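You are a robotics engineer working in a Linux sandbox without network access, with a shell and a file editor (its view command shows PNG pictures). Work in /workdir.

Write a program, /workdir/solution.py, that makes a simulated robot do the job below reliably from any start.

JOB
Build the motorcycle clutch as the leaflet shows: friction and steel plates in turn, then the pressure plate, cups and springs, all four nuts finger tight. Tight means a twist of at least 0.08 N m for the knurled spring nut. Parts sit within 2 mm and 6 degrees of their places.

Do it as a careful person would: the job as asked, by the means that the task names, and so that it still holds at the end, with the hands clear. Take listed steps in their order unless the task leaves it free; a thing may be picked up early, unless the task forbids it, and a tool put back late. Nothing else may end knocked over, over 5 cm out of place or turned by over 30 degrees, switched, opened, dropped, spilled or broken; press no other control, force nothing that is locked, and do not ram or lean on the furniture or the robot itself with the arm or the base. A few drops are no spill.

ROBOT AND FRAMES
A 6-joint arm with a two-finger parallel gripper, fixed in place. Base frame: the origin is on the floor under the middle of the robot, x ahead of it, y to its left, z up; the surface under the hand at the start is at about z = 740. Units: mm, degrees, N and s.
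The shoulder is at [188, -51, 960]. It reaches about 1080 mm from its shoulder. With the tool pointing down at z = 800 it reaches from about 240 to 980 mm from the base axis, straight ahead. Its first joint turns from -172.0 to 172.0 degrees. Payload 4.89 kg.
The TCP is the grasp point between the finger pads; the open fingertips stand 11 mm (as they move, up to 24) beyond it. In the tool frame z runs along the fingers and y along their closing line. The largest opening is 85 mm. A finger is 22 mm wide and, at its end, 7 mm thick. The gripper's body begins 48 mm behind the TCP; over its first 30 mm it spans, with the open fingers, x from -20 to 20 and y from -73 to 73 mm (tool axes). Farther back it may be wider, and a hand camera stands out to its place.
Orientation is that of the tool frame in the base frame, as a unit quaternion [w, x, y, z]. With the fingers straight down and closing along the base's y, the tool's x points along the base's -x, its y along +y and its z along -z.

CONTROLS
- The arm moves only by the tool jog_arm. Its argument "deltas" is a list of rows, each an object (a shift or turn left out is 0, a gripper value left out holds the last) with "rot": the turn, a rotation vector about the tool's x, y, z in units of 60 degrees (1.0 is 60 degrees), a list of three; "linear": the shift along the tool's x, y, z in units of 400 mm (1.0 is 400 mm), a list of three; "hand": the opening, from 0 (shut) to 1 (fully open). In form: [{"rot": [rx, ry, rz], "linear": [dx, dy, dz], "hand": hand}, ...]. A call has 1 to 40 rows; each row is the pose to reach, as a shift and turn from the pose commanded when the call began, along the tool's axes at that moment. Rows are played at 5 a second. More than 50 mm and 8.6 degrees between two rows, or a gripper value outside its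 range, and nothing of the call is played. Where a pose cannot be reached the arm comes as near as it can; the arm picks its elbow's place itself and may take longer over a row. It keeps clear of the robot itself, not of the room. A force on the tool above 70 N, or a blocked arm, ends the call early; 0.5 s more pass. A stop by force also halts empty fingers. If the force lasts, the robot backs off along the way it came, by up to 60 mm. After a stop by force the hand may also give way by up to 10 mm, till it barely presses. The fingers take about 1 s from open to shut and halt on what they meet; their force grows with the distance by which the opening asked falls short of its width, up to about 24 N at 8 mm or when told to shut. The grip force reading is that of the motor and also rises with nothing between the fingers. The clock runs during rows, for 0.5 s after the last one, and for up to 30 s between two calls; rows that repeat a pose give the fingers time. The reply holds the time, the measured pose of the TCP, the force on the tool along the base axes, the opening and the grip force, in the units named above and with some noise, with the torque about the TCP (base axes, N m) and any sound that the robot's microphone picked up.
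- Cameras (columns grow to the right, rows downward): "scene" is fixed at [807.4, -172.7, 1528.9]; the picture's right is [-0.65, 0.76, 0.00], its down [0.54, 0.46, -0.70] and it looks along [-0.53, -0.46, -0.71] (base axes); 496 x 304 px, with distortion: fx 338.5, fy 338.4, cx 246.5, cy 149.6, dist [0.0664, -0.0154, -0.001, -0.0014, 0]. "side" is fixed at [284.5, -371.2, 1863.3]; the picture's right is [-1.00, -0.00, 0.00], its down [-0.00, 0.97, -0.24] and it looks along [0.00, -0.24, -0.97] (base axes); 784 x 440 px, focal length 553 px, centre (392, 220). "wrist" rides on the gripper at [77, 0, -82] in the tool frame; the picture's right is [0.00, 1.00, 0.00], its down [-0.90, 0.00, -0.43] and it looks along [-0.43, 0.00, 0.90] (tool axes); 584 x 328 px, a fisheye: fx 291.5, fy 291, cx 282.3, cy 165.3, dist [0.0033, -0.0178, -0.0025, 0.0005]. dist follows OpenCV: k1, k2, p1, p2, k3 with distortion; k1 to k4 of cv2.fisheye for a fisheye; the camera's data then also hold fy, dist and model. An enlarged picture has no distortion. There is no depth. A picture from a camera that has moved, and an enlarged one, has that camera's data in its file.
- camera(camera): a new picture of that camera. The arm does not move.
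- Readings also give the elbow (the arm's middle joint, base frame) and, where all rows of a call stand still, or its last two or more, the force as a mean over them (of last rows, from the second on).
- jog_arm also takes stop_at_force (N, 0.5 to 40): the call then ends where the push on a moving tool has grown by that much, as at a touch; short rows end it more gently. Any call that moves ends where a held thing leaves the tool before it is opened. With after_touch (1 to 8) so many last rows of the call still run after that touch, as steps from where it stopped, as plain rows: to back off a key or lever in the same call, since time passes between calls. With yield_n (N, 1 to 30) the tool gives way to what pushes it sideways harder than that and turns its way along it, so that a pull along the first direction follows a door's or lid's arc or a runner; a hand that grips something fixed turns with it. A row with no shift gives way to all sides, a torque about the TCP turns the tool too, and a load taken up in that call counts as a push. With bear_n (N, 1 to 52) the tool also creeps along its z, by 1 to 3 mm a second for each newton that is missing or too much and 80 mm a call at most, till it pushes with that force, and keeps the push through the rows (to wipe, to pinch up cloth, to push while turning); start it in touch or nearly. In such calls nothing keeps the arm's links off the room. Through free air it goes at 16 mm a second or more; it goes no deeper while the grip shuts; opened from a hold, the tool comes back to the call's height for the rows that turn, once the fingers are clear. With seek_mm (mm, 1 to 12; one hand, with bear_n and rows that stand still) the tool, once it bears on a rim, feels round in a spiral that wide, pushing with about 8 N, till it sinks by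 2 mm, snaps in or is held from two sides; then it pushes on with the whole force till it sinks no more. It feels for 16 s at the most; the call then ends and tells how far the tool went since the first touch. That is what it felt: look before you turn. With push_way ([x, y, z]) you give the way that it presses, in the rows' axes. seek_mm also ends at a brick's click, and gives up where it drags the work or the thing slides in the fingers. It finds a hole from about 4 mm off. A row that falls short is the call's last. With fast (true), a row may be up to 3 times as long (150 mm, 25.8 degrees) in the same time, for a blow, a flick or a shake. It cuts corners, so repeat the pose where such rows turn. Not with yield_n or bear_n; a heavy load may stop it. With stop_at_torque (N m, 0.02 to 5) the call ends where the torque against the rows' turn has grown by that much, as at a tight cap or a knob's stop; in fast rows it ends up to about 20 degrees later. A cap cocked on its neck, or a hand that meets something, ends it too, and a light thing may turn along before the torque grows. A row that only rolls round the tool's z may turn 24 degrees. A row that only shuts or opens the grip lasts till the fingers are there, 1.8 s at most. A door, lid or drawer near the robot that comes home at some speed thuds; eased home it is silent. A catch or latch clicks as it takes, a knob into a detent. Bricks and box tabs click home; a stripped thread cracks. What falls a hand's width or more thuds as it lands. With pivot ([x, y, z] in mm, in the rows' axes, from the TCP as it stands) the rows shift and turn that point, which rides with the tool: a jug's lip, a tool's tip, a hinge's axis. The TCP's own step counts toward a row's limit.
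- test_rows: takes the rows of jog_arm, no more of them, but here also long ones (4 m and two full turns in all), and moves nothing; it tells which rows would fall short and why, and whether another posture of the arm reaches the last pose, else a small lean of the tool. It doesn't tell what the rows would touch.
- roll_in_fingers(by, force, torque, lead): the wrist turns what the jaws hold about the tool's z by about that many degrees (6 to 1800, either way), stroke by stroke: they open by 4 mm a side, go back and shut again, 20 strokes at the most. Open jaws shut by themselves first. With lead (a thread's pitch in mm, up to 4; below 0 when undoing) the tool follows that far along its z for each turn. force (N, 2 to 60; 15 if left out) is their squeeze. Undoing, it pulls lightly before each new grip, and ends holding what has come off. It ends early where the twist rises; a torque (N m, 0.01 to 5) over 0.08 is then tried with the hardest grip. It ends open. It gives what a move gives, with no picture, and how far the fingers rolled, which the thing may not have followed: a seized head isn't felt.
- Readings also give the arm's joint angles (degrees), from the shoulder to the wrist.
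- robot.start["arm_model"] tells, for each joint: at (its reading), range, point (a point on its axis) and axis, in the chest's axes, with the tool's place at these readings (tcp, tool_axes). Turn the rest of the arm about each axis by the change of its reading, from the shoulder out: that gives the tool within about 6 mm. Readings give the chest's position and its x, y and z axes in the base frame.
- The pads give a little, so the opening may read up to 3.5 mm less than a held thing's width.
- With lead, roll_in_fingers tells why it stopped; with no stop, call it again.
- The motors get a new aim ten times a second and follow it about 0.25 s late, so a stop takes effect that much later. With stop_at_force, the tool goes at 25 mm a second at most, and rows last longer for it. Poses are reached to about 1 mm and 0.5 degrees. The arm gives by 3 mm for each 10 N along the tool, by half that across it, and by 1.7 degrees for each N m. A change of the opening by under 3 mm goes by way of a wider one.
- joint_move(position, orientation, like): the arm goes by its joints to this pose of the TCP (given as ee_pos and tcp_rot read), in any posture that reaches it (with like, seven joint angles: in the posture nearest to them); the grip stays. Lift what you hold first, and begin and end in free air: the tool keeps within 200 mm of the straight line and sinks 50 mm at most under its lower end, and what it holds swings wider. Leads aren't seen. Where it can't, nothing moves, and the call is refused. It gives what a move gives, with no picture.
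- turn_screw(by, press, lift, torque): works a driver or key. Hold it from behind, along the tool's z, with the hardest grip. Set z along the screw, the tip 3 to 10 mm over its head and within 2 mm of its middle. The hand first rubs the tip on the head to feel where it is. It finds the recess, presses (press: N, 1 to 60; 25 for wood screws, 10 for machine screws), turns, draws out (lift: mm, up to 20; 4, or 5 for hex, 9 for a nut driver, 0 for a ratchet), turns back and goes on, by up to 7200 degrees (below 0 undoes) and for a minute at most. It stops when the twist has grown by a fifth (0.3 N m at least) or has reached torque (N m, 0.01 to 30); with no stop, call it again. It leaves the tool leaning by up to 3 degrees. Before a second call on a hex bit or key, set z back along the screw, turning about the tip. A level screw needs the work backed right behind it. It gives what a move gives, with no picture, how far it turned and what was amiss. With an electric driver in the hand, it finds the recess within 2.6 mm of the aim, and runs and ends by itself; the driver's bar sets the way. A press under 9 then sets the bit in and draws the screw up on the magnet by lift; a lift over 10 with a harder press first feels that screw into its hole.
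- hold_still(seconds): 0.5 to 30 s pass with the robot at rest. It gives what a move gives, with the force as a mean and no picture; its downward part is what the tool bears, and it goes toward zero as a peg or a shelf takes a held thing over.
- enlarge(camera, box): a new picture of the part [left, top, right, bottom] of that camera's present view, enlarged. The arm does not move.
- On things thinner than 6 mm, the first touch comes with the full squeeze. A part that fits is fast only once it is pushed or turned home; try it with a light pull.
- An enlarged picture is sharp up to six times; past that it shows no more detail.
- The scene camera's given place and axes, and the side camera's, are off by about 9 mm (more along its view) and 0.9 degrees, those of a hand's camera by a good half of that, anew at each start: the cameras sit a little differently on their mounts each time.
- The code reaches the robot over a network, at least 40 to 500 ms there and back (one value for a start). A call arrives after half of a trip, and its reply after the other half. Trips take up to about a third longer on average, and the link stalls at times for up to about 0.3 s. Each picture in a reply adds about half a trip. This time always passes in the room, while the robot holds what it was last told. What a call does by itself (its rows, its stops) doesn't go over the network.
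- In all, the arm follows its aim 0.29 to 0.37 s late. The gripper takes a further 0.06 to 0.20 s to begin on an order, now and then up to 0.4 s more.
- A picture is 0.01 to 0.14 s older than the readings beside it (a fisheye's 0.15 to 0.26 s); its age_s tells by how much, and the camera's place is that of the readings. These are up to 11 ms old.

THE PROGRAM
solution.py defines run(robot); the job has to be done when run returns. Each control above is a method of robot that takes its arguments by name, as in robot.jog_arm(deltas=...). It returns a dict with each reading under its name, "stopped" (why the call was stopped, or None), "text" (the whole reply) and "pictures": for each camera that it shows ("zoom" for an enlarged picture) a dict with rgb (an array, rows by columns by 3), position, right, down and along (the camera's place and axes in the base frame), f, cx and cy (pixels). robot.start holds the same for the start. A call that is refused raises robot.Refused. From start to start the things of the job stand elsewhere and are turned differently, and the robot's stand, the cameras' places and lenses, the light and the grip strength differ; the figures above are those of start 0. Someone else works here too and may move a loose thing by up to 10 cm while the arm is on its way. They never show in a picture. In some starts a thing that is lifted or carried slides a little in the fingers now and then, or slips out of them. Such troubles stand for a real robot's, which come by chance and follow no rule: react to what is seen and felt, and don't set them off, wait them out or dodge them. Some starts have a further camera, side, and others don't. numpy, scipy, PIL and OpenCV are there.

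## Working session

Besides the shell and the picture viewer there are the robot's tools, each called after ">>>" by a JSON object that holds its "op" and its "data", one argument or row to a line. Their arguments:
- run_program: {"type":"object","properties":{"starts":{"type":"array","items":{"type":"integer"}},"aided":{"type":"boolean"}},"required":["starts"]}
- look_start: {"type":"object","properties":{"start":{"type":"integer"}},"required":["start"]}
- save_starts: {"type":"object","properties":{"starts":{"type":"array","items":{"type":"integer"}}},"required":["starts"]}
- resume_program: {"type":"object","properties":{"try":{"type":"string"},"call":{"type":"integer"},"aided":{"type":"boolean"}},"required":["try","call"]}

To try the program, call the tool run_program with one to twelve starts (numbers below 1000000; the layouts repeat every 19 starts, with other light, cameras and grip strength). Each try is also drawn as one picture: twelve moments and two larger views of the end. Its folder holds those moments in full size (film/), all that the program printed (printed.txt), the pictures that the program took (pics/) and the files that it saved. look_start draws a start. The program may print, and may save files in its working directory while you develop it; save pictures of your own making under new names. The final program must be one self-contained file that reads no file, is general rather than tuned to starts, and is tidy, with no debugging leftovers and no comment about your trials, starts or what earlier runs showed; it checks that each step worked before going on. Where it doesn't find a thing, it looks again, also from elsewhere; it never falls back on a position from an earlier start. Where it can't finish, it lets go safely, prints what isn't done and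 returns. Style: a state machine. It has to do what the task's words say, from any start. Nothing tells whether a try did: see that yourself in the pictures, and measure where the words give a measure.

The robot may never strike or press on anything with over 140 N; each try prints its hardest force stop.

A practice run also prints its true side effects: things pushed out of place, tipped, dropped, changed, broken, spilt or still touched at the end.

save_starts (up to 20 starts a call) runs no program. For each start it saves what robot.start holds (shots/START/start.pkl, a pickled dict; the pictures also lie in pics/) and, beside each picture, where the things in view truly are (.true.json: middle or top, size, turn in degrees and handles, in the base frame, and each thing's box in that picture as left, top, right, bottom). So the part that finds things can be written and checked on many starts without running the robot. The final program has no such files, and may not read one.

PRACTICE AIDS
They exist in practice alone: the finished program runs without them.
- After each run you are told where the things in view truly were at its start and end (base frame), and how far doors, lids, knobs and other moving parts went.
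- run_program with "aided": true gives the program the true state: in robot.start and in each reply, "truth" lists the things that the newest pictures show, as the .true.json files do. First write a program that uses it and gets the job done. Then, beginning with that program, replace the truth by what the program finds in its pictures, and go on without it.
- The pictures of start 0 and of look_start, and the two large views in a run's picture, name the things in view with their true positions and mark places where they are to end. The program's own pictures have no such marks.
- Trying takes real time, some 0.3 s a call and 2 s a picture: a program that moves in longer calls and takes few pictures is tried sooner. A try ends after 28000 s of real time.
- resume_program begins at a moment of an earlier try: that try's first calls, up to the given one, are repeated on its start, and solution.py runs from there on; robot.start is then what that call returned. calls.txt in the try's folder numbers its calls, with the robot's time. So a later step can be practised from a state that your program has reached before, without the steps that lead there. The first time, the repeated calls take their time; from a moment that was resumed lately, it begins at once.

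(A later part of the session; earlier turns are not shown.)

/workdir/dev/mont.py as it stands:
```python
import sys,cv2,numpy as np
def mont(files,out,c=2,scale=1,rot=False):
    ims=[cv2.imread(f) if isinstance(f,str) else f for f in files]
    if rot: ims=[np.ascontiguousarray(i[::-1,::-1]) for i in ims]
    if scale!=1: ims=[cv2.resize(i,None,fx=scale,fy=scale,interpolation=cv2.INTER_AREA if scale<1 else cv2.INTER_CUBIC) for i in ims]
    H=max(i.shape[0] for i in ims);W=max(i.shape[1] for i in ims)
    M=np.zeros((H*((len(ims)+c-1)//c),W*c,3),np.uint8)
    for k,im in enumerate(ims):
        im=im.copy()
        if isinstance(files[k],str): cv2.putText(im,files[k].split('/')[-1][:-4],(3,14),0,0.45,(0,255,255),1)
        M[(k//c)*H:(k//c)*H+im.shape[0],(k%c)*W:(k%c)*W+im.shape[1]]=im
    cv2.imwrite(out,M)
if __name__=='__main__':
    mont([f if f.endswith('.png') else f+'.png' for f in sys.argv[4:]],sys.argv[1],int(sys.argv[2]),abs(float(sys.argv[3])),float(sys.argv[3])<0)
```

```bash
cd /workdir; cat src/60_bench.py src/62_fallen.py
```

```text
# ---------------------------------------------------------------- the bench and what is in the way

LEAFLET_SLOPE, LEAFLET_HEIGHT = 62.0, 280.0
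PLAIN, MAY_HIDE, ALIKE = 0, 1, 2


def basket_shell():
    ticks = np.linspace(-BASE_HALF, BASE_HALF, 51)
    base = np.array([(x, y, BASE_Z) for x in ticks for y in ticks if np.hypot(x, y) > GEAR_R - 2])
    bolts = copies(ring_points(0, 7, BASE_Z + 6) + [88, 0, 0], 4, 45)
    studs = copies(tube_points(3.0, WALL_Z, STUD_Z) + [STUD_CIRCLE, 0, 0], 4, 45)
    return np.vstack([base, bolts, studs, tube_points(GEAR_R, 15, GEAR_Z, 4.0), ring_points(72, GEAR_R, GEAR_Z, 3.0),
                      tube_points(WALL_OUT, 34, WALL_Z, 5.0), ring_points(WALL_IN, WALL_OUT, WALL_Z),
                      ring_points(HUB_IN, SPLINE_R, HUB_Z, 3.3)])


class Bench:
    """What is known of the bench. Its frame is the basket's, with y toward the robot."""

    def __init__(self, basket):
        self.shell = basket_shell()
        self.corners = box_corners(hand_boxes(MAX_OPENING, 0))
        self.loose, self.seated, self.gone, self.vacated, self.barren = [], [], [], [], []
        self.rails = np.zeros((0, 3))
        self.place_basket(basket)

    def place_basket(self, basket):
        facing = bearing(basket[:3, 3]) + 90
        self.frame = pose(basket[:3, 3], rot_z(facing + wrap(yaw_of(basket) - facing, 90)))
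        self.z = self.frame[2, 3]
        self.leaflet, self.leaflet_half = self.frame @ pose([0, -120, 0]), 420.0

    def at(self, x, y, z=0.0):
        return apply(self.frame, [x, y, z])

    def leaflet_gap(self, points):
        x, y, z = np.moveaxis(apply(inverse(self.leaflet), points), -1, 0)
        c, s, _ = heading(LEAFLET_SLOPE)
        return np.max([y * s + z * c, abs(x) - self.leaflet_half, z - LEAFLET_HEIGHT], 0)

    def open_at(self, point):
        """Whether a loose part can stand at this point of the bench."""
        return span(point, self.frame[:3, 3]) > GEAR_R and self.leaflet_gap([point[0], point[1], self.z]) > 0

    def untried(self, point):
        """Whether no close look at this point has been in vain."""
        return all(np.linalg.norm(point - other) > 10 for other in self.barren)

    def off_seat(self, point):
        """Whether a plate with its middle here is out of the pack."""
        return span(point, self.frame[:3, 3]) > 4 and self.leaflet_gap(point) > 0

    def room(self, frames, load=()):
        """Per tool pose, how far the hand and its load stay above all that may stand on the bench."""
        points = placed(frames, np.vstack([self.corners, np.reshape(load, (-1, 3))]))
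        distance = np.linalg.norm(points[..., :2] - self.frame[:2, 3], axis=-1)
        highest = max([part.middle[2] + part.kind.radius * np.sin(np.radians(tilt_of(part.frame)))
                       for part in self.loose], default=0.0)
        ceiling = np.maximum(self.z + np.clip(160 - 0.6 * distance, 50, 96), highest + 22)
        return np.minimum(points[..., 2] - ceiling, self.leaflet_gap(points) - 12).min(1)

    def raised(self, frame, load=()):
        """The tool pose, lifted till it is free to travel."""
        lifted = np.array([shifted(frame, rise * UP) for rise in range(0, 160, 3)])
        room = self.room(lifted, load)
        return lifted[np.argmax(np.minimum(room, 0.5))]

    def obstacles(self, near, reach, without=None):
        parts = [part for part in self.loose + self.seated if part is not without]
        points = np.vstack([apply(self.frame, self.shell), self.rails] + [part.shell for part in parts])
        distance = np.linalg.norm(points[:, :2] - near[:2], axis=1)
        return points[distance < reach + np.maximum(0, points[:, 2] - near[2])]

    def gap(self, frame, boxes, points):
        """The least distance between the hand and these points or the leaflet."""
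        local = apply(inverse(frame), points)
        local[:, 1] = abs(local[:, 1])
        least = self.leaflet_gap(apply(frame, box_corners(boxes))).min() - 4
        for low, high in boxes:
            beyond = np.maximum(low - local, local - high)
            close = beyond[beyond.max(1) < 8]
            if len(close):
                least = min(least, np.where(close.max(1) > 0, np.linalg.norm(np.maximum(close, 0), axis=1),
                                            close.max(1)).min())
        return min(least, 8.0)

    def hides(self, eye, points):
        """The share of the points that the basket hides from the eye."""
        rays = points[:, None] + (eye - points)[:, None] * np.linspace(0.01, 0.4, 30)[:, None]
        return float(self.within_clutch(rays, WALL_Z).any(1).mean())

    def within_clutch(self, points, top, skin=0.0):
        """Which points lie inside the gear, or inside the basket below that height."""
        x, y, z = np.moveaxis(apply(inverse(self.frame), points), -1, 0)
        r, z = np.hypot(x, y) + skin, z + skin
        return (r < WALL_OUT) & (z < top) | (r < GEAR_R) & (z < GEAR_Z)

    def scenery(self, sought):
        """The known things as convex bodies, from back to front, each marked for a search for that part."""
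        metal = ALIKE if sought.kind is CUP else MAY_HIDE
        bodies = [(tube_points(9, BASE_Z, BASE_Z + 7, 4) + 88 * heading(yaw), metal) for yaw in range(45, 360, 90)]
        bodies += [(tube_points(GEAR_R + 2, 13, GEAR_Z + 1, 15), metal), (tube_points(WALL_OUT + 2, 25, WALL_Z + 1, 15), metal)]
        if any(part.kind is PRESSURE for part in self.seated):
            bodies += [(ring_points(61, 61, LID_Z, 8), PLAIN), (tube_points(11.5, LID_Z, LID_Z + 12, 4), metal)]
            bodies += [(points + stud, metal) for stud in STUDS for points in (ring_points(12, 12, LID_Z, 4), tube_points(3.6, LID_Z, STUD_Z, 4))]
        bodies = [(apply(self.frame, points), mark) for points, mark in bodies]
        for part in sorted(self.loose + self.seated, key=lambda part: part.kind is sought.kind):
            if part is not sought and isinstance(part.kind, Round):
                for hull in part.kind.hulls:
                    points = apply(part.frame, hull * [1.08, 1.08, 1])
                    if part in self.seated:
                        points[:, 2] = np.maximum(points[:, 2], self.z + LID_Z)
                    bodies.append((points, ALIKE if part.kind is sought.kind else MAY_HIDE))
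        return bodies

    def note(self, view, found, spot, reach):
        """Takes in what a view shows, and forgets what it shows to be gone."""
        for part in list(self.loose):
            again = next((new for new in found if same_place(new, part)), None)
            if self.is_fallen(part):
                found = [new for new in found if new is not again]
            elif again is not None:
                if self.clarity(again) > 0.7 * self.clarity(part) or again.kind is not part.kind and again.score > part.score:
                    part.kind, part.frame, part.view, part.score = again.kind, again.frame, view, again.score
                part.last_seen = view
                found.remove(again)
            elif (span(part.middle, spot) < reach and view.sees(part.shell[::25]).all()
                  and self.hides(view.origin, part.shell[::25]) < 0.2 and not self.covering(part)
                  and sweep(view, part.kind, part.frame, np.zeros((1, 3)), 2.0)[0] < 0.1):
                self.forget(part)
        knobs = [part for part in self.loose + found if part.kind is PRESSURE]
        self.loose = [part for part in self.loose + found if not isinstance(part.kind, Round)
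                      or all(span(part.middle, knob.middle) > 16 for knob in knobs)]

    def is_fallen(self, part):
        """Whether it is a small part that is not known to stand upright on the bench."""
        return isinstance(part.kind, Round) and (part.doubtful or tilt_of(part.frame) > 3
                                                 or part.frame[2, 3] > self.z + MAT_Z + 1.5)

    def forget(self, part):
        self.loose.remove(part)
        if not part.doubtful:
            self.gone.append(part)

    def has_room_for(self, part):
        """Whether a plate can be where it seems: not inside the basket, nor where another one is."""
        inside = self.within_clutch(part.shell, FLOOR_Z, 3.0)
        return inside.mean() < 0.03 and not any(same_place(part, other) and abs(part.middle[2] - other.middle[2]) < 12
                                                for other in self.loose)

    @staticmethod
    def clarity(part):
        return part.score * part.view.pixels_per_mm(part.middle) if part.view else 0.0

    def covering(self, part):
        """The loose parts that lie on this one."""
        if isinstance(part.kind, Round):
            return []
        own = part.shell
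        return [other for other in self.loose if other is not part
                and span(other.middle, part.middle) < other.kind.radius + part.kind.radius
                and self.lies_on(other, own)]

    @staticmethod
    def lies_on(other, points):
        theirs = other.shell
        distance, nearest = cKDTree(points[:, :2]).query(theirs[:, :2], distance_upper_bound=2.0)
        over = np.isfinite(distance)
        return over.sum() > 2 and np.median(theirs[over, 2] - points[nearest[over], 2]) > 0.5


# ---------------------------------------------------------------- cups, springs and nuts in any stance

class Stencil(Chart):
    """A level chart: above 0 where a part's colour shows and nothing known explains it, below 0 where it does not."""

    def __init__(self, view, bench, sought, half, step):
        super().__init__(view, pose(sought.middle), half, step)
        self.kind, self.eye = sought.kind, view.origin
        self.canvas = np.full(self.x.shape, PLAIN, np.uint8)
        for points, mark in bench.scenery(sought):
            self.paint(self.pixels(points), mark)
        self.points = apply(self.frame, np.stack([self.x, self.y, 0 * self.x], -1))
        blind = ~self.seen | (bench.leaflet_gap(self.points) < 2)
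        grey = np.maximum(CUP.stands_out(*hues(self.rgb)) * (self.canvas == PLAIN), blind) > 0.5
        floor = cv2.morphologyEx(self.closed(grey, 3.0), cv2.MORPH_OPEN, np.ones((int(36 / step) | 1,) * 2))
        known = (floor == 0) & ~blind & (self.canvas != ALIKE)
        shown = self.closed(self.kind.stands_out(*hues(self.rgb)) * known, 1.5)
        if self.kind is NUT:
            light = self.rgb[..., 1]
            glare = np.maximum((light > 250) * cv2.dilate(shown, self.disc(4.0)), (light > 220) & grey & known)
            shown = self.closed(np.maximum(shown, glare), 4.0)
        shown = cv2.morphologyEx(shown, cv2.MORPH_OPEN, self.disc(1.0))
        self.values = (shown - 0.6 * (1 - shown) * (self.canvas == PLAIN)) * known

    def disc(self, radius):
        return (np.hypot(*self.grid(radius)) <= radius).astype(np.uint8)

    def closed(self, image, radius):
        return cv2.morphologyEx(image.astype(np.float32), cv2.MORPH_CLOSE, self.disc(radius))

    def pixels(self, points):
        ray, eye = points - self.eye, self.eye - self.frame[:3, 3]
        return (eye[:2] - ray[..., :2] * eye[2] / np.minimum(ray[..., 2:], -20)) / self.step + self.count

    def paint(self, pixels, mark):
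        cv2.fillConvexPoly(self.canvas, cv2.convexHull((16 * pixels).astype(np.int32)), mark, shift=4)

    def blobs(self):
        """Per pixel, the mean over a spot as large as the part."""
        spot = self.disc(self.kind.radius)
        return correlate(self.values, spot / spot.sum())

    def overlap(self, frames):
        """Per pose, the sum over the part's silhouette, as a share of its usual size."""
        sums = []
        for outlines in zip(*(self.pixels(placed(frames, hull)) for hull in self.kind.hulls)):
            self.canvas[:] = 0
            for outline in outlines:
                self.paint(outline, 1)
            sums.append(self.values[self.canvas > 0].sum())
        return np.array(sums) * self.step ** 2 / (2 * self.kind.radius * self.kind.height)


def upright_at(kind, middle):
    return pose(middle - kind.height / 2 * UP)


def lowest(kind, frame):
    return apply(frame, np.vstack(kind.hulls))[:, 2].min()


def grounded(kind, frame, floor):
    return shifted(frame, (floor - lowest(kind, frame)) * UP)


def nearest_stance(kind, frame):
    """The nearest pose, about the same middle, in which a small part rests on a level: standing or lying."""
    tilt = min((0.0, 82.0 if kind is CUP else 90.0, 180.0), key=lambda stance: abs(stance - tilt_of(frame)))
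    rotation = turn((0.0 if kind.flips and tilt == 180 else tilt) * heading(bearing(frame[:3, 2]) + 90))
    return pose(apply(frame, kind.height / 2 * UP), rotation) @ upright_at(kind, np.zeros(3))


def find_strays(view, bench, kind, spot, reach):
    """Where the view shows something of that kind's colour and size that is not yet known, clearest first."""
    stencil = Stencil(view, bench, Part(kind, pose(spot)), reach, 1.0)
    places = []
    for _, row, column in peaks(cv2.GaussianBlur(stencil.blobs(), (0, 0), 4), 0.12, 12):
        if not busy(view, stencil.points[row, column][None], 2 * kind.radius)[0]:
            continue
        ray = stencil.points[row, column] - view.origin
        high, low = (view.origin + ray * (bench.z + height + 10 - view.origin[2]) / ray[2] for height in (LID_Z, 0))
        places.append(high if span(high, bench.at(0, 0)) < WALL_OUT else low)
    return places


def find_middle(views, bench, sought):
    """The point near the part's supposed place at which all the views show a blob of its colour."""
    ticks = np.arange(-26, 27, 2.0)
    points = np.stack(np.meshgrid(ticks, ticks, np.arange(6, 100, 2.0)), -1).reshape(len(ticks) ** 2, -1, 3)
    points += [*sought.middle[:2], bench.z]
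    stencils = [Stencil(view, bench, sought, 70, 1.0) for view in views]
    score = np.mean([sample(stencil.blobs(), stencil.pixels(points), cv2.BORDER_CONSTANT) for stencil in stencils], 0)
    score -= 0.004 * np.linalg.norm(points - sought.middle, axis=-1) + bench.within_clutch(points, LID_Z)
    return points.reshape(-1, 3)[np.argmax(score)]


def find_stance(views, bench, part):
    """Moves a small part to the pose that best fits its silhouette and edges in these views.

    Returns how well they bear it out.
    """
    kind, middle = part.kind, find_middle(views, bench, part)
    supposed_axis = UP if kind.flips else part.frame[:3, 2]
    standing = find_small(views[0], np.r_[middle[:2], bench.z], 25, bench.open_at)
    guesses = [pose(other.middle, other.frame[:3, :3]) for other in [part] + standing if other.kind is kind]
    part.frame, foot = upright_at(kind, middle), upright_at(kind, np.zeros(3))
    stencils = [Stencil(view, bench, part, 28, 0.5) for view in views]

    def silhouette(frame, steps, _=0.0):
        frames = np.array([frame @ foot] * len(steps))
        frames[:, :3, :3] = turn(steps[:, 3:]) @ frame[:3, :3]
        frames[:, :3, 3] = frame[:3, 3] + steps[:, :3] + frames[:, :3, :3] @ foot[:3, 3]
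        return np.mean([stencil.overlap(frames) for stencil in stencils], 0)

    def edges(frame, steps, scatter=0.5):
        steps = np.hstack([steps[:, :3] + np.cross(np.radians(steps[:, 3:]), frame[:3, :3] @ foot[:3, 3]), steps[:, 3:]])
        return np.mean([edge_support(view, kind, frame @ foot, steps, scatter) for view in views], 0)

    def both(frame, steps, scatter=0.5):
        return silhouette(frame, steps) + (0 if kind is SPRING else 2 * edges(frame, steps, scatter))

    def ranked(support, frames):
        return sorted(frames, key=lambda frame: -support(frame, np.zeros((1, 6)))[0])

    starts = [pose(middle, turn(tilt * heading(yaw))) for tilt, yaws in kind.stances for yaw in yaws]
    rough = ranked(silhouette, [narrow(silhouette, start, [2.5] * 3 + [12] * 3, 4, 40) for start in starts])
    guesses += ranked(both, rough[:12])[:5]
    fine = ranked(both, [narrow(both, guess, [1.5] * 3 + [6] * 3, 6, 80) for guess in guesses])
    best = narrow(both, fine[0], [0.7] * 3 + [3] * 3, 5, 150)
    reverse = kind.ends_alike and best[:3, 2] @ supposed_axis < 0
    part.frame = best @ pose(rotation=turn([180 * reverse, 0, 0])) @ foot
    print('   stance', kind.name, desc(inverse(bench.frame) @ part.frame), 'low %.1f' % (lowest(kind, part.frame) - bench.z))  # DEV
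    stance = nearest_stance(kind, part.frame)
    if abs(tilt_of(stance) - tilt_of(part.frame)) < 7:
        part.frame = stance
    if lowest(kind, part.frame) < bench.z + 1.7:
        part.frame = grounded(kind, part.frame, bench.z)
    return silhouette(best, np.zeros((1, 6)))[0], edges(best, np.zeros((1, 6)))[0]
```

```bash
cd /workdir; grep -v "fit see_held\|fit pick\|release" runs/027_start41/log.txt | cut -c1-220 | head -150; cat dev/sv.py dev/lib.py dev/rec.py
```

```text
[c0 t0] find_basket 
    fit locate_basket v0 d [ 0.09  1.8  -4.05] [-0.1 -0.  -0. ] a0.90
[c3 t4] calibrate 
   calibrated 12 0.3460028218138973 (254.7 -639.7 740.3 y-0.0 t0.0)
[c27 t45] survey 
[c39 t65] choose ste[-190, -7] fri[190, -7] cup[84, 80] cup[37, 144] spr[80, 144] nut[-46, 108] spr[-87, -46] nut[68, -92] spr[-87, -1] cup[-28, 152] fri[359, -8] fri[359, 163] fri[190, 163] spr[76, 265] pre[-180, 183] c
[c39 t65] inspect #0 friction plate (189.6 -6.9 10.8 y41.0 t0.3)
[c41 t87] pick lean 0 sq 1 open 31.7 low 0
[c47 t100] carry 
[c50 t106] insert 
[c79 t150] check 
   sits friction plate (0.1 -0.7 -0.5 y-0.1 t0.3) a0.83 c1.00
[c82 t153] inspect #1 steel plate (-189.8 -6.7 11.9 y43.0 t0.1)
[c84 t156] pick lean 0 sq 1 open 28.4 low 0
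[c89 t167] carry 
[c92 t173] insert 
[c101 t185] check 
   sits steel plate (0.2 0.2 9.5 y-1.2 t0.4) a0.51 c1.00
   sits steel plate (0.5 -0.4 -0.3 y-0.1 t0.2) a0.59 c1.00
[c106 t191] inspect #2 friction plate (190.1 163.3 12.0 y-0.0 t0.6)
[c108 t194] pick lean 0 sq 1 open 31.7 low 0
[c113 t206] carry 
[c116 t213] insert 
[c136 t243] check 
   sits friction plate (-0.2 0.6 0.6 y0.0 t0.9) a0.80 c1.00
[c139 t246] inspect #3 steel plate (-345.0 162.2 12.2 y2.7 t0.2)
[c141 t250] pick lean 35 sq 0 open 28.4 low 0
[c148 t264] carry 
[c151 t270] set_aside lean 35 to (-189.8 -6.9 12.7 y-2.0 t0.2)
   lowered True [-0.1  -0.29 -0.29] [-0.1  0.2  1.1]
[c156 t277] inspect #3 steel plate (-189.8 -6.9 12.7 y-2.0 t0.2)
[c159 t281] pick lean 0 sq 1 open 28.4 low 0
[c165 t294] carry 
[c168 t300] insert 
[c192 t335] check 
   sits steel plate (-0.5 -0.2 -0.0 y0.1 t0.3) a0.64 c1.00
[c195 t338] inspect #4 friction plate (359.2 -8.1 11.3 y42.0 t0.5)
[c197 t342] pick lean 0 sq 1 open 31.7 low 0
[c202 t354] carry 
[c205 t360] insert 
[c232 t401] check 
   sits friction plate (-0.1 -0.1 0.0 y-0.3 t0.1) a0.84 c1.00
[c235 t404] search 
   sits steel plate (-0.4 -0.3 -1.3 y0.1 t2.3) a0.80 c0.00
   fallen []
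[c237 t406] search 
   fallen []
[c239 t418] search 
   fallen []
[c241 t431] search 
   fallen []
[c243 t442] search 
   fallen []
[c245 t454] search 
   fallen []
[c247 t467] search 
   fallen []
[c249 t479] search 
   fallen []
[c251 t492] search 
   fallen []
[c253 t507] search 
   fallen []
[c255 t518] search 
   fallen []
[c257 t532] search 
   fallen [('(-554.2 189.4 43.4 y22.3 t39.9)', np.float64(0.78)), ('(-537.5 186.8 57.3 y31.0 t39.9)', np.float64(0.72)), ('(-522.8 188.3 69.6 y21.3 t39.9)', np.float64(0.66)), ('(-531.7 201.7 62.3 y6.4 t39.9)', np.float6
[c259 t546] inspect #5 steel plate (-554.2 189.4 43.4 y22.3 t39.9)
inspect: no route
[c259 t546] recover 
[c259 t546] inspect #5 steel plate (-554.2 189.4 43.4 y22.3 t39.9)
inspect: no route
[c259 t546] recover 
[c259 t546] inspect #5 steel plate (-554.2 189.4 43.4 y22.3 t39.9)
inspect: no route
[c259 t546] recover 
[c259 t546] inspect #5 steel plate (-554.2 189.4 43.4 y22.3 t39.9)
inspect: no route
[c259 t546] recover 
[c259 t546] inspect #5 steel plate (-554.2 189.4 43.4 y22.3 t39.9)
inspect: no route
[c259 t546] recover 
[c259 t546] inspect #5 steel plate (-554.2 189.4 43.4 y22.3 t39.9)
inspect: no route
[c259 t546] recover 
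[c259 t546] inspect #5 steel plate (-554.2 189.4 43.4 y22.3 t39.9)
inspect: no route
[c259 t546] recover 
[c259 t546] inspect #5 steel plate (-554.2 189.4 43.4 y22.3 t39.9)
inspect: no route
[c259 t546] recover 
[c259 t546] inspect #5 steel plate (-554.2 189.4 43.4 y22.3 t39.9)
inspect: no route
[c259 t546] recover 
[c259 t546] inspect #5 steel plate (-554.2 189.4 43.4 y22.3 t39.9)
inspect: no route
[c259 t546] recover 
[c259 t546] inspect #5 steel plate (-554.2 189.4 43.4 y22.3 t39.9)
inspect: no route
[c259 t546] recover 
[c259 t546] inspect #5 steel plate (-554.2 189.4 43.4 y22.3 t39.9)
inspect: no route
[c259 t546] recover 
[c259 t546] inspect #5 steel plate (-554.2 189.4 43.4 y22.3 t39.9)
inspect: no route
[c259 t546] recover 
[c259 t546] inspect #5 steel plate (-554.2 189.4 43.4 y22.3 t39.9)
inspect: no route
[c259 t546] recover 
[c259 t546] inspect #5 steel plate (-554.2 189.4 43.4 y22.3 t39.9)
inspect: no route
[c259 t546] recover 
[c259 t546] retreat 
not done: steel plate, friction plate, pressure plate, cup, cup, cup, cup, spring, spring, spring, spring, nut, nut, nut, nut
END t571 seated 5 cpu 162 wall 492
# show views: sv.py run n1 n2 ... [-c cols] ; draws the state's models
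from lib import *
import argparse
ap=argparse.ArgumentParser(); ap.add_argument('run'); ap.add_argument('n',nargs='+',type=int); ap.add_argument('-c',type=int,default=2); ap.add_argument('-s',type=float,default=1); ap.add_argument('-m',action='store_true'); ap.add_argument('-o',default='/workdir/v/a.png')
a=ap.parse_args(); D=views_of(a.run); K={k.name:k for k in (FRICTION,STEEL,PRESSURE,CUP,SPRING,NUT)}
ims=[]
for n in a.n:
    d=D[n]; v=mkview(d); im=bgr(v).copy()
    if a.m and d['state']:
        for p in d['state']['loose']:
            draw(v,moved(p['frame'],facing_edges(v,K[p['kind']],p['frame'])),im)
        h=d['state']['job'].get('held')
        if h is not None:
            f=v.tool@h; draw(v,moved(f,facing_edges(v,K[d['state']['part']['kind']],f)),im,(255,0,255))
    ims.append(label(im,'%d %s t%.0f'%(d['n'],d['tag'],d['t'])))
tile(ims,a.o,a.c,a.s)
import glob,sys,json,pickle
sys.path.insert(0,'/workdir/dev')
for f in sorted(glob.glob('/workdir/src/[0-9]*.py')): exec(compile(open(f).read(),f,'exec'))
from mont import mont
np.set_printoptions(precision=2,suppress=True,linewidth=220)
def truth(i):
    T={}
    for c in ['scene','wrist','side']:
        for v in json.load(open(f'/workdir/shots/{i}/pics/000_{c}.true.json')).values():
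            if isinstance(v,list):
                for x in v: T[(x['name'],tuple(x['centre']))]=x
    return list(T.values())
def true_basket(i):
    f=[x for x in truth(i) if x['name']=='friction plate'][0]; return np.array(f['centre'])+rot_z(f['yaw']+180)@[-190,-163,-15]
def load(p): return pickle.load(open(p,'rb'))
def qpose(p,q): return pose(p,Rotation.from_quat([q[1],q[2],q[3],q[0]]).as_matrix())
def draw(view,edges,img=None,col=(0,255,255),k=1):
    if img is None: img=cv2.resize(np.ascontiguousarray(view.picture['rgb'][:,:,::-1]),None,fx=k,fy=k,interpolation=cv2.INTER_CUBIC)
    for p in view.project(edges[:,:3]):
        if np.all(np.isfinite(p)) and abs(p).max()<5000: cv2.circle(img,tuple(int(round(x*16)) for x in (p+0.5)*k-0.5),12,col,-1,cv2.LINE_AA,4)
    return img
def tile(imgs,out,cols,scale=1.0):
    h=max(i.shape[0] for i in imgs); w=max(i.shape[1] for i in imgs); rows=(len(imgs)+cols-1)//cols
    M=np.zeros((rows*h,cols*w,3),np.uint8)
    for n,i in enumerate(imgs): M[n//cols*h:n//cols*h+i.shape[0],n%cols*w:n%cols*w+i.shape[1]]=i if i.ndim==3 else i[...,None]
    cv2.imwrite(out,cv2.resize(M,None,fx=scale,fy=scale,interpolation=cv2.INTER_AREA))
def label(img,t,y=14):
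    cv2.putText(img,str(t),(3,y),cv2.FONT_HERSHEY_SIMPLEX,0.5,(0,0,0),3); cv2.putText(img,str(t),(3,y),cv2.FONT_HERSHEY_SIMPLEX,0.5,(0,255,255),1); return img
def desc(f): return '(%.1f %.1f %.1f y%.1f t%.1f)'%(*f[:3,3],yaw_of(f),tilt_of(f))
def views_of(run,most=400):
    out=[]
    with open(glob.glob(f'/workdir/runs/{run}*/views.pkl')[0] if not run.startswith('/') else run+'/views.pkl','rb') as f:
        while len(out)<most:
            try: out.append(pickle.load(f))
            except EOFError: break
    return out
def mkview(d,error=None,tint=None):
    p=dict(d['picture']); p['rgb']=cv2.imdecode(p['rgb'],1)
    return View(p,d['error'] if error is None else error,d['tool'],d['opening'],d.get('tint',1.0) if tint is None else tint)
def bgr(v): return np.ascontiguousarray(v.picture['rgb'][:,:,::-1])
def states_of(run):
    out=[]
    with open(glob.glob(f'/workdir/runs/{run}*/states.pkl')[0],'rb') as f:
        while True:
            try: out.append(pickle.load(f))
            except EOFError: return out
def trace_of(run):
    import re
    T={}
    for l in open(glob.glob(f'/workdir/runs/{run}*/trace.txt')[0]):
        m=re.search(r'ee_pos=(\[.*?\])',l)
        if m: T[int(l.split()[0])]=np.array(eval(m.group(1)))
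    return T
KK={k.name:k for k in (FRICTION,STEEL,PRESSURE,CUP,SPRING,NUT)}


# ---- development recorder (not part of the final program)
import pickle as _pickle, time as _time, os as _os
_LOG = []; _TAG = ['']; _TRUTH = [None]; _CALLS = [0]; _JOB = [None]
def desc(f): return '(%.1f %.1f %.1f y%.1f t%.1f)' % (*f[:3, 3], yaw_of(f), tilt_of(f))
np.set_printoptions(precision=2, suppress=True, linewidth=220)
_picture = Arm.picture
def _rec_picture(self, point, radius):
    v = _picture(self, point, radius)
    p = dict(v.picture); p['rgb'] = cv2.imencode('.png', np.asarray(p['rgb']))[1]
    J = _JOB[0]
    with open('views.pkl', 'ab') as f:
        _pickle.dump(dict(picture=p, error=self.mount_error, tool=v.tool, opening=v.opening, point=np.array(point), radius=radius, tint=self.tint,
                          tag=_TAG[0], t=self.reply['time_s'], n=len(_LOG), truth=_TRUTH[0], state=_freeze(J)), f)
    v.n = len(_LOG); _LOG.append(1)
    return v
Arm.picture = _rec_picture
def _fp(p): return None if p is None else dict({k: v for k, v in vars(p).items() if k not in ('kind', 'view', 'last_seen')}, kind=p.kind.name)
def _freeze(J):
    B = J.bench
    if B is None: return None
    plain = lambda o: {k: v for k, v in vars(o).items() if isinstance(v, (int, float, np.ndarray, type(None), np.floating, np.integer)) and k not in ('shell', 'corners')}
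    return dict(bench=plain(B), loose=[_fp(p) for p in B.loose], seated=[_fp(p) for p in B.seated], rails=B.rails, vacated=B.vacated[:],
                job=plain(J), part=_fp(J.part), grip=None if J.grip is None else dict(vars(J.grip)))
def _tp(d):
    if d is None: return None
    K = {k.name: k for k in (FRICTION, STEEL, PRESSURE, CUP, SPRING, NUT)}
    p = Part(K[d['kind']], d['frame']); vars(p).update({k: v for k, v in d.items() if k != 'kind'}); return p
def _thaw(J, S):
    J.bench = Bench(S['bench']['frame']); vars(J.bench).update(S['bench'])
    J.bench.loose = [_tp(d) for d in S['loose']]; J.bench.seated = [_tp(d) for d in S['seated']]; J.bench.rails = S['rails']; J.bench.vacated = S['vacated']
    vars(J).update(S['job']); J.part = _tp(S['part']); J.surveyed = True
    if J.part is not None: J.part = next((p for p in J.bench.loose if np.allclose(p.frame, J.part.frame)), J.part)
    if S['grip']: J.grip = Grip.__new__(Grip); vars(J.grip).update(S['grip'])
class _Cap(BaseException): pass
_CAP = 1300; _WALL = 6000; _T0 = _time.time()
class _Counted:
    def __init__(self, robot): self.robot = robot; self.start = robot.start; self.Refused = robot.Refused
    def __getattr__(self, name):
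        f = getattr(self.robot, name)
        def call(**k):
            _CALLS[0] += 1
            if _CALLS[0] > _CAP or _time.time() - _T0 > _WALL: raise _Cap()
            r = f(**k)
            if r.get('truth') is not None: _TRUTH[0] = r['truth']
            with open('trace.txt', 'a') as t:
                t.write('%d %s %s %s\n' % (_CALLS[0], _TAG[0], name, ' '.join('%s=%s' % (q, r.get(q)) for q in ('time_s', 'ee_pos', 'contact_force', 'ft_torque', 'grip_width', 'stopped') if r.get(q) is not None)))
            return r
        return call
_fit = fit_pose
def fit_pose(views, model, start, sigma):
    f, a = _fit(views, model, start, sigma)
    import sys
    who = sys._getframe(1).f_code.co_name
    if who not in ('confirm', 'seen_in', 'calibrate'):
        print('    fit', who, 'v%s' % getattr(views[-1], 'n', '?'), 'd', f[:3, 3] - start[:3, 3], turn_vector(f[:3, :3] @ start[:3, :3].T).round(1), 'a%.2f' % a)
    return f, a
def _wrap_state(name):
    f = getattr(Job, name)
    def state(self):
        _TAG[1:] = [_TAG[0]]; _TAG[0] = name; A = self.arm; B = self.bench
        with open('states.pkl', 'ab') as o:
            _pickle.dump(dict(call=_CALLS[0], name=name, S=_freeze(self), lens={k: (np.zeros(np.shape(v), np.uint8) if k == 'rgb' else v) for k, v in A.lens.items()} if name == 'find_basket' or not _os.path.exists('lens.ok') else None,
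                              arm=dict(aim=A.aim, opening=A.opening, mounts=A.mounts, mount_error=A.mount_error, tint=A.tint)), o)
        open('lens.ok', 'w').close()
        info = ''
        if name == 'inspect': info = '#%d %s %s' % (len(B.seated), self.part.kind.name, desc(inverse(B.frame) @ self.part.frame))
        if name == 'examine': info = '%s %s' % (self.part.kind.name, apply(inverse(B.frame), self.part.middle).round())
        if name == 'set_aside': info = 'lean %.0f to %s' % (180 - tilt_of(self.release), desc(inverse(B.frame) @ self.place))
        if name == 'pick': info = 'lean %.0f sq %d open %.1f low %d' % (180 - tilt_of(self.part.frame @ self.grip.tool), self.grip.square, self.grip.opening, self.grip.low)
        if name == 'choose' and _TAG[1] == 'survey': info = ' '.join('%s%s' % (p.kind.name[:3], apply(inverse(B.frame), p.middle)[:2].round().astype(int).tolist()) for p in B.loose)
        if name not in ('choose', 'plan') or info: print('[c%d t%.0f] %s %s' % (_CALLS[0], A.reply['time_s'], name, info))
        if _STOP and _STOP(self, name): return None
        return f(self)
    state.__name__ = name
    setattr(Job, name, state)
_STOP = None; _RESUME = None
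for _n in [n for n in vars(Job) if n in ('find_basket calibrate survey search choose inspect examine plan pick carry set_aside insert tighten check recover retreat review give_up rub_home grip_nut_again turn_over drag').split()]: _wrap_state(_n)
def run(robot):
    robot = _Counted(robot)
    if _RESUME:
        folder, call, first = _RESUME
        with open('/workdir/runs/%s/states.pkl' % folder, 'rb') as o:
            all_ = []
            while True:
                try: all_.append(_pickle.load(o))
                except EOFError: break
        d = [d for d in all_ if d['call'] == call and (first is None or d['name'] == first)][0]
        robot.start = dict(robot.start, pictures={'wrist': all_[0]['lens']})
        J = Job(robot); _thaw(J, d['S']); vars(J.arm).update(d['arm']); _CALLS[0] = call
        J.find_basket = getattr(J, d['name'])
    else:
        J = Job(robot)
    _JOB[0] = J
    try: J.run()
    except _Cap: print('CAPPED')
    print('END t%.0f seated %d cpu %.0f wall %.0f' % (J.arm.reply['time_s'], len(J.bench.seated) if J.bench else -1, _time.process_time(), _time.time() - _T0))

_SUMMARY = []
_print = print
_log = open('log.txt', 'w')
def print(*a):
    t = ' '.join(str(x) for x in a)
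    _log.write(t + '\n'); _log.flush()
    if t[:1] not in '[ {': _print('c%d' % _CALLS[0], t[:150])
```

```bash
cd /workdir/dev; grep "choose" ../runs/027_start41/log.txt | head -2; python sv.py 027_start41 13 14 15 16 17 18 -c 2 -m; cat ../runs/027_start41/printed.txt | tail -5; ls ../runs/027_start41
```

```text
[c39 t65] choose ste[-190, -7] fri[190, -7] cup[84, 80] cup[37, 144] spr[80, 144] nut[-46, 108] spr[-87, -46] nut[68, -92] spr[-87, -1] cup[-28, 152] fri[359, -8] fri[359, 163] fri[190, 163] spr[76, 265] pre[-180, 183] cup[7, 230] nut[-82, 240] ste[-345, 162]
c259 inspect: no route
c259 inspect: no route
c259 inspect: no route
c261 not done: steel plate, friction plate, pressure plate, cup, cup, cup, cup, spring, spring, spring, spring, nut, nut, nut, nut
c261 END t571 seated 5 cpu 162 wall 492
calls.txt
film
film.png
lens.ok
log.txt
pics
printed.txt
solution.py
states.pkl
trace.txt
views.pkl
```

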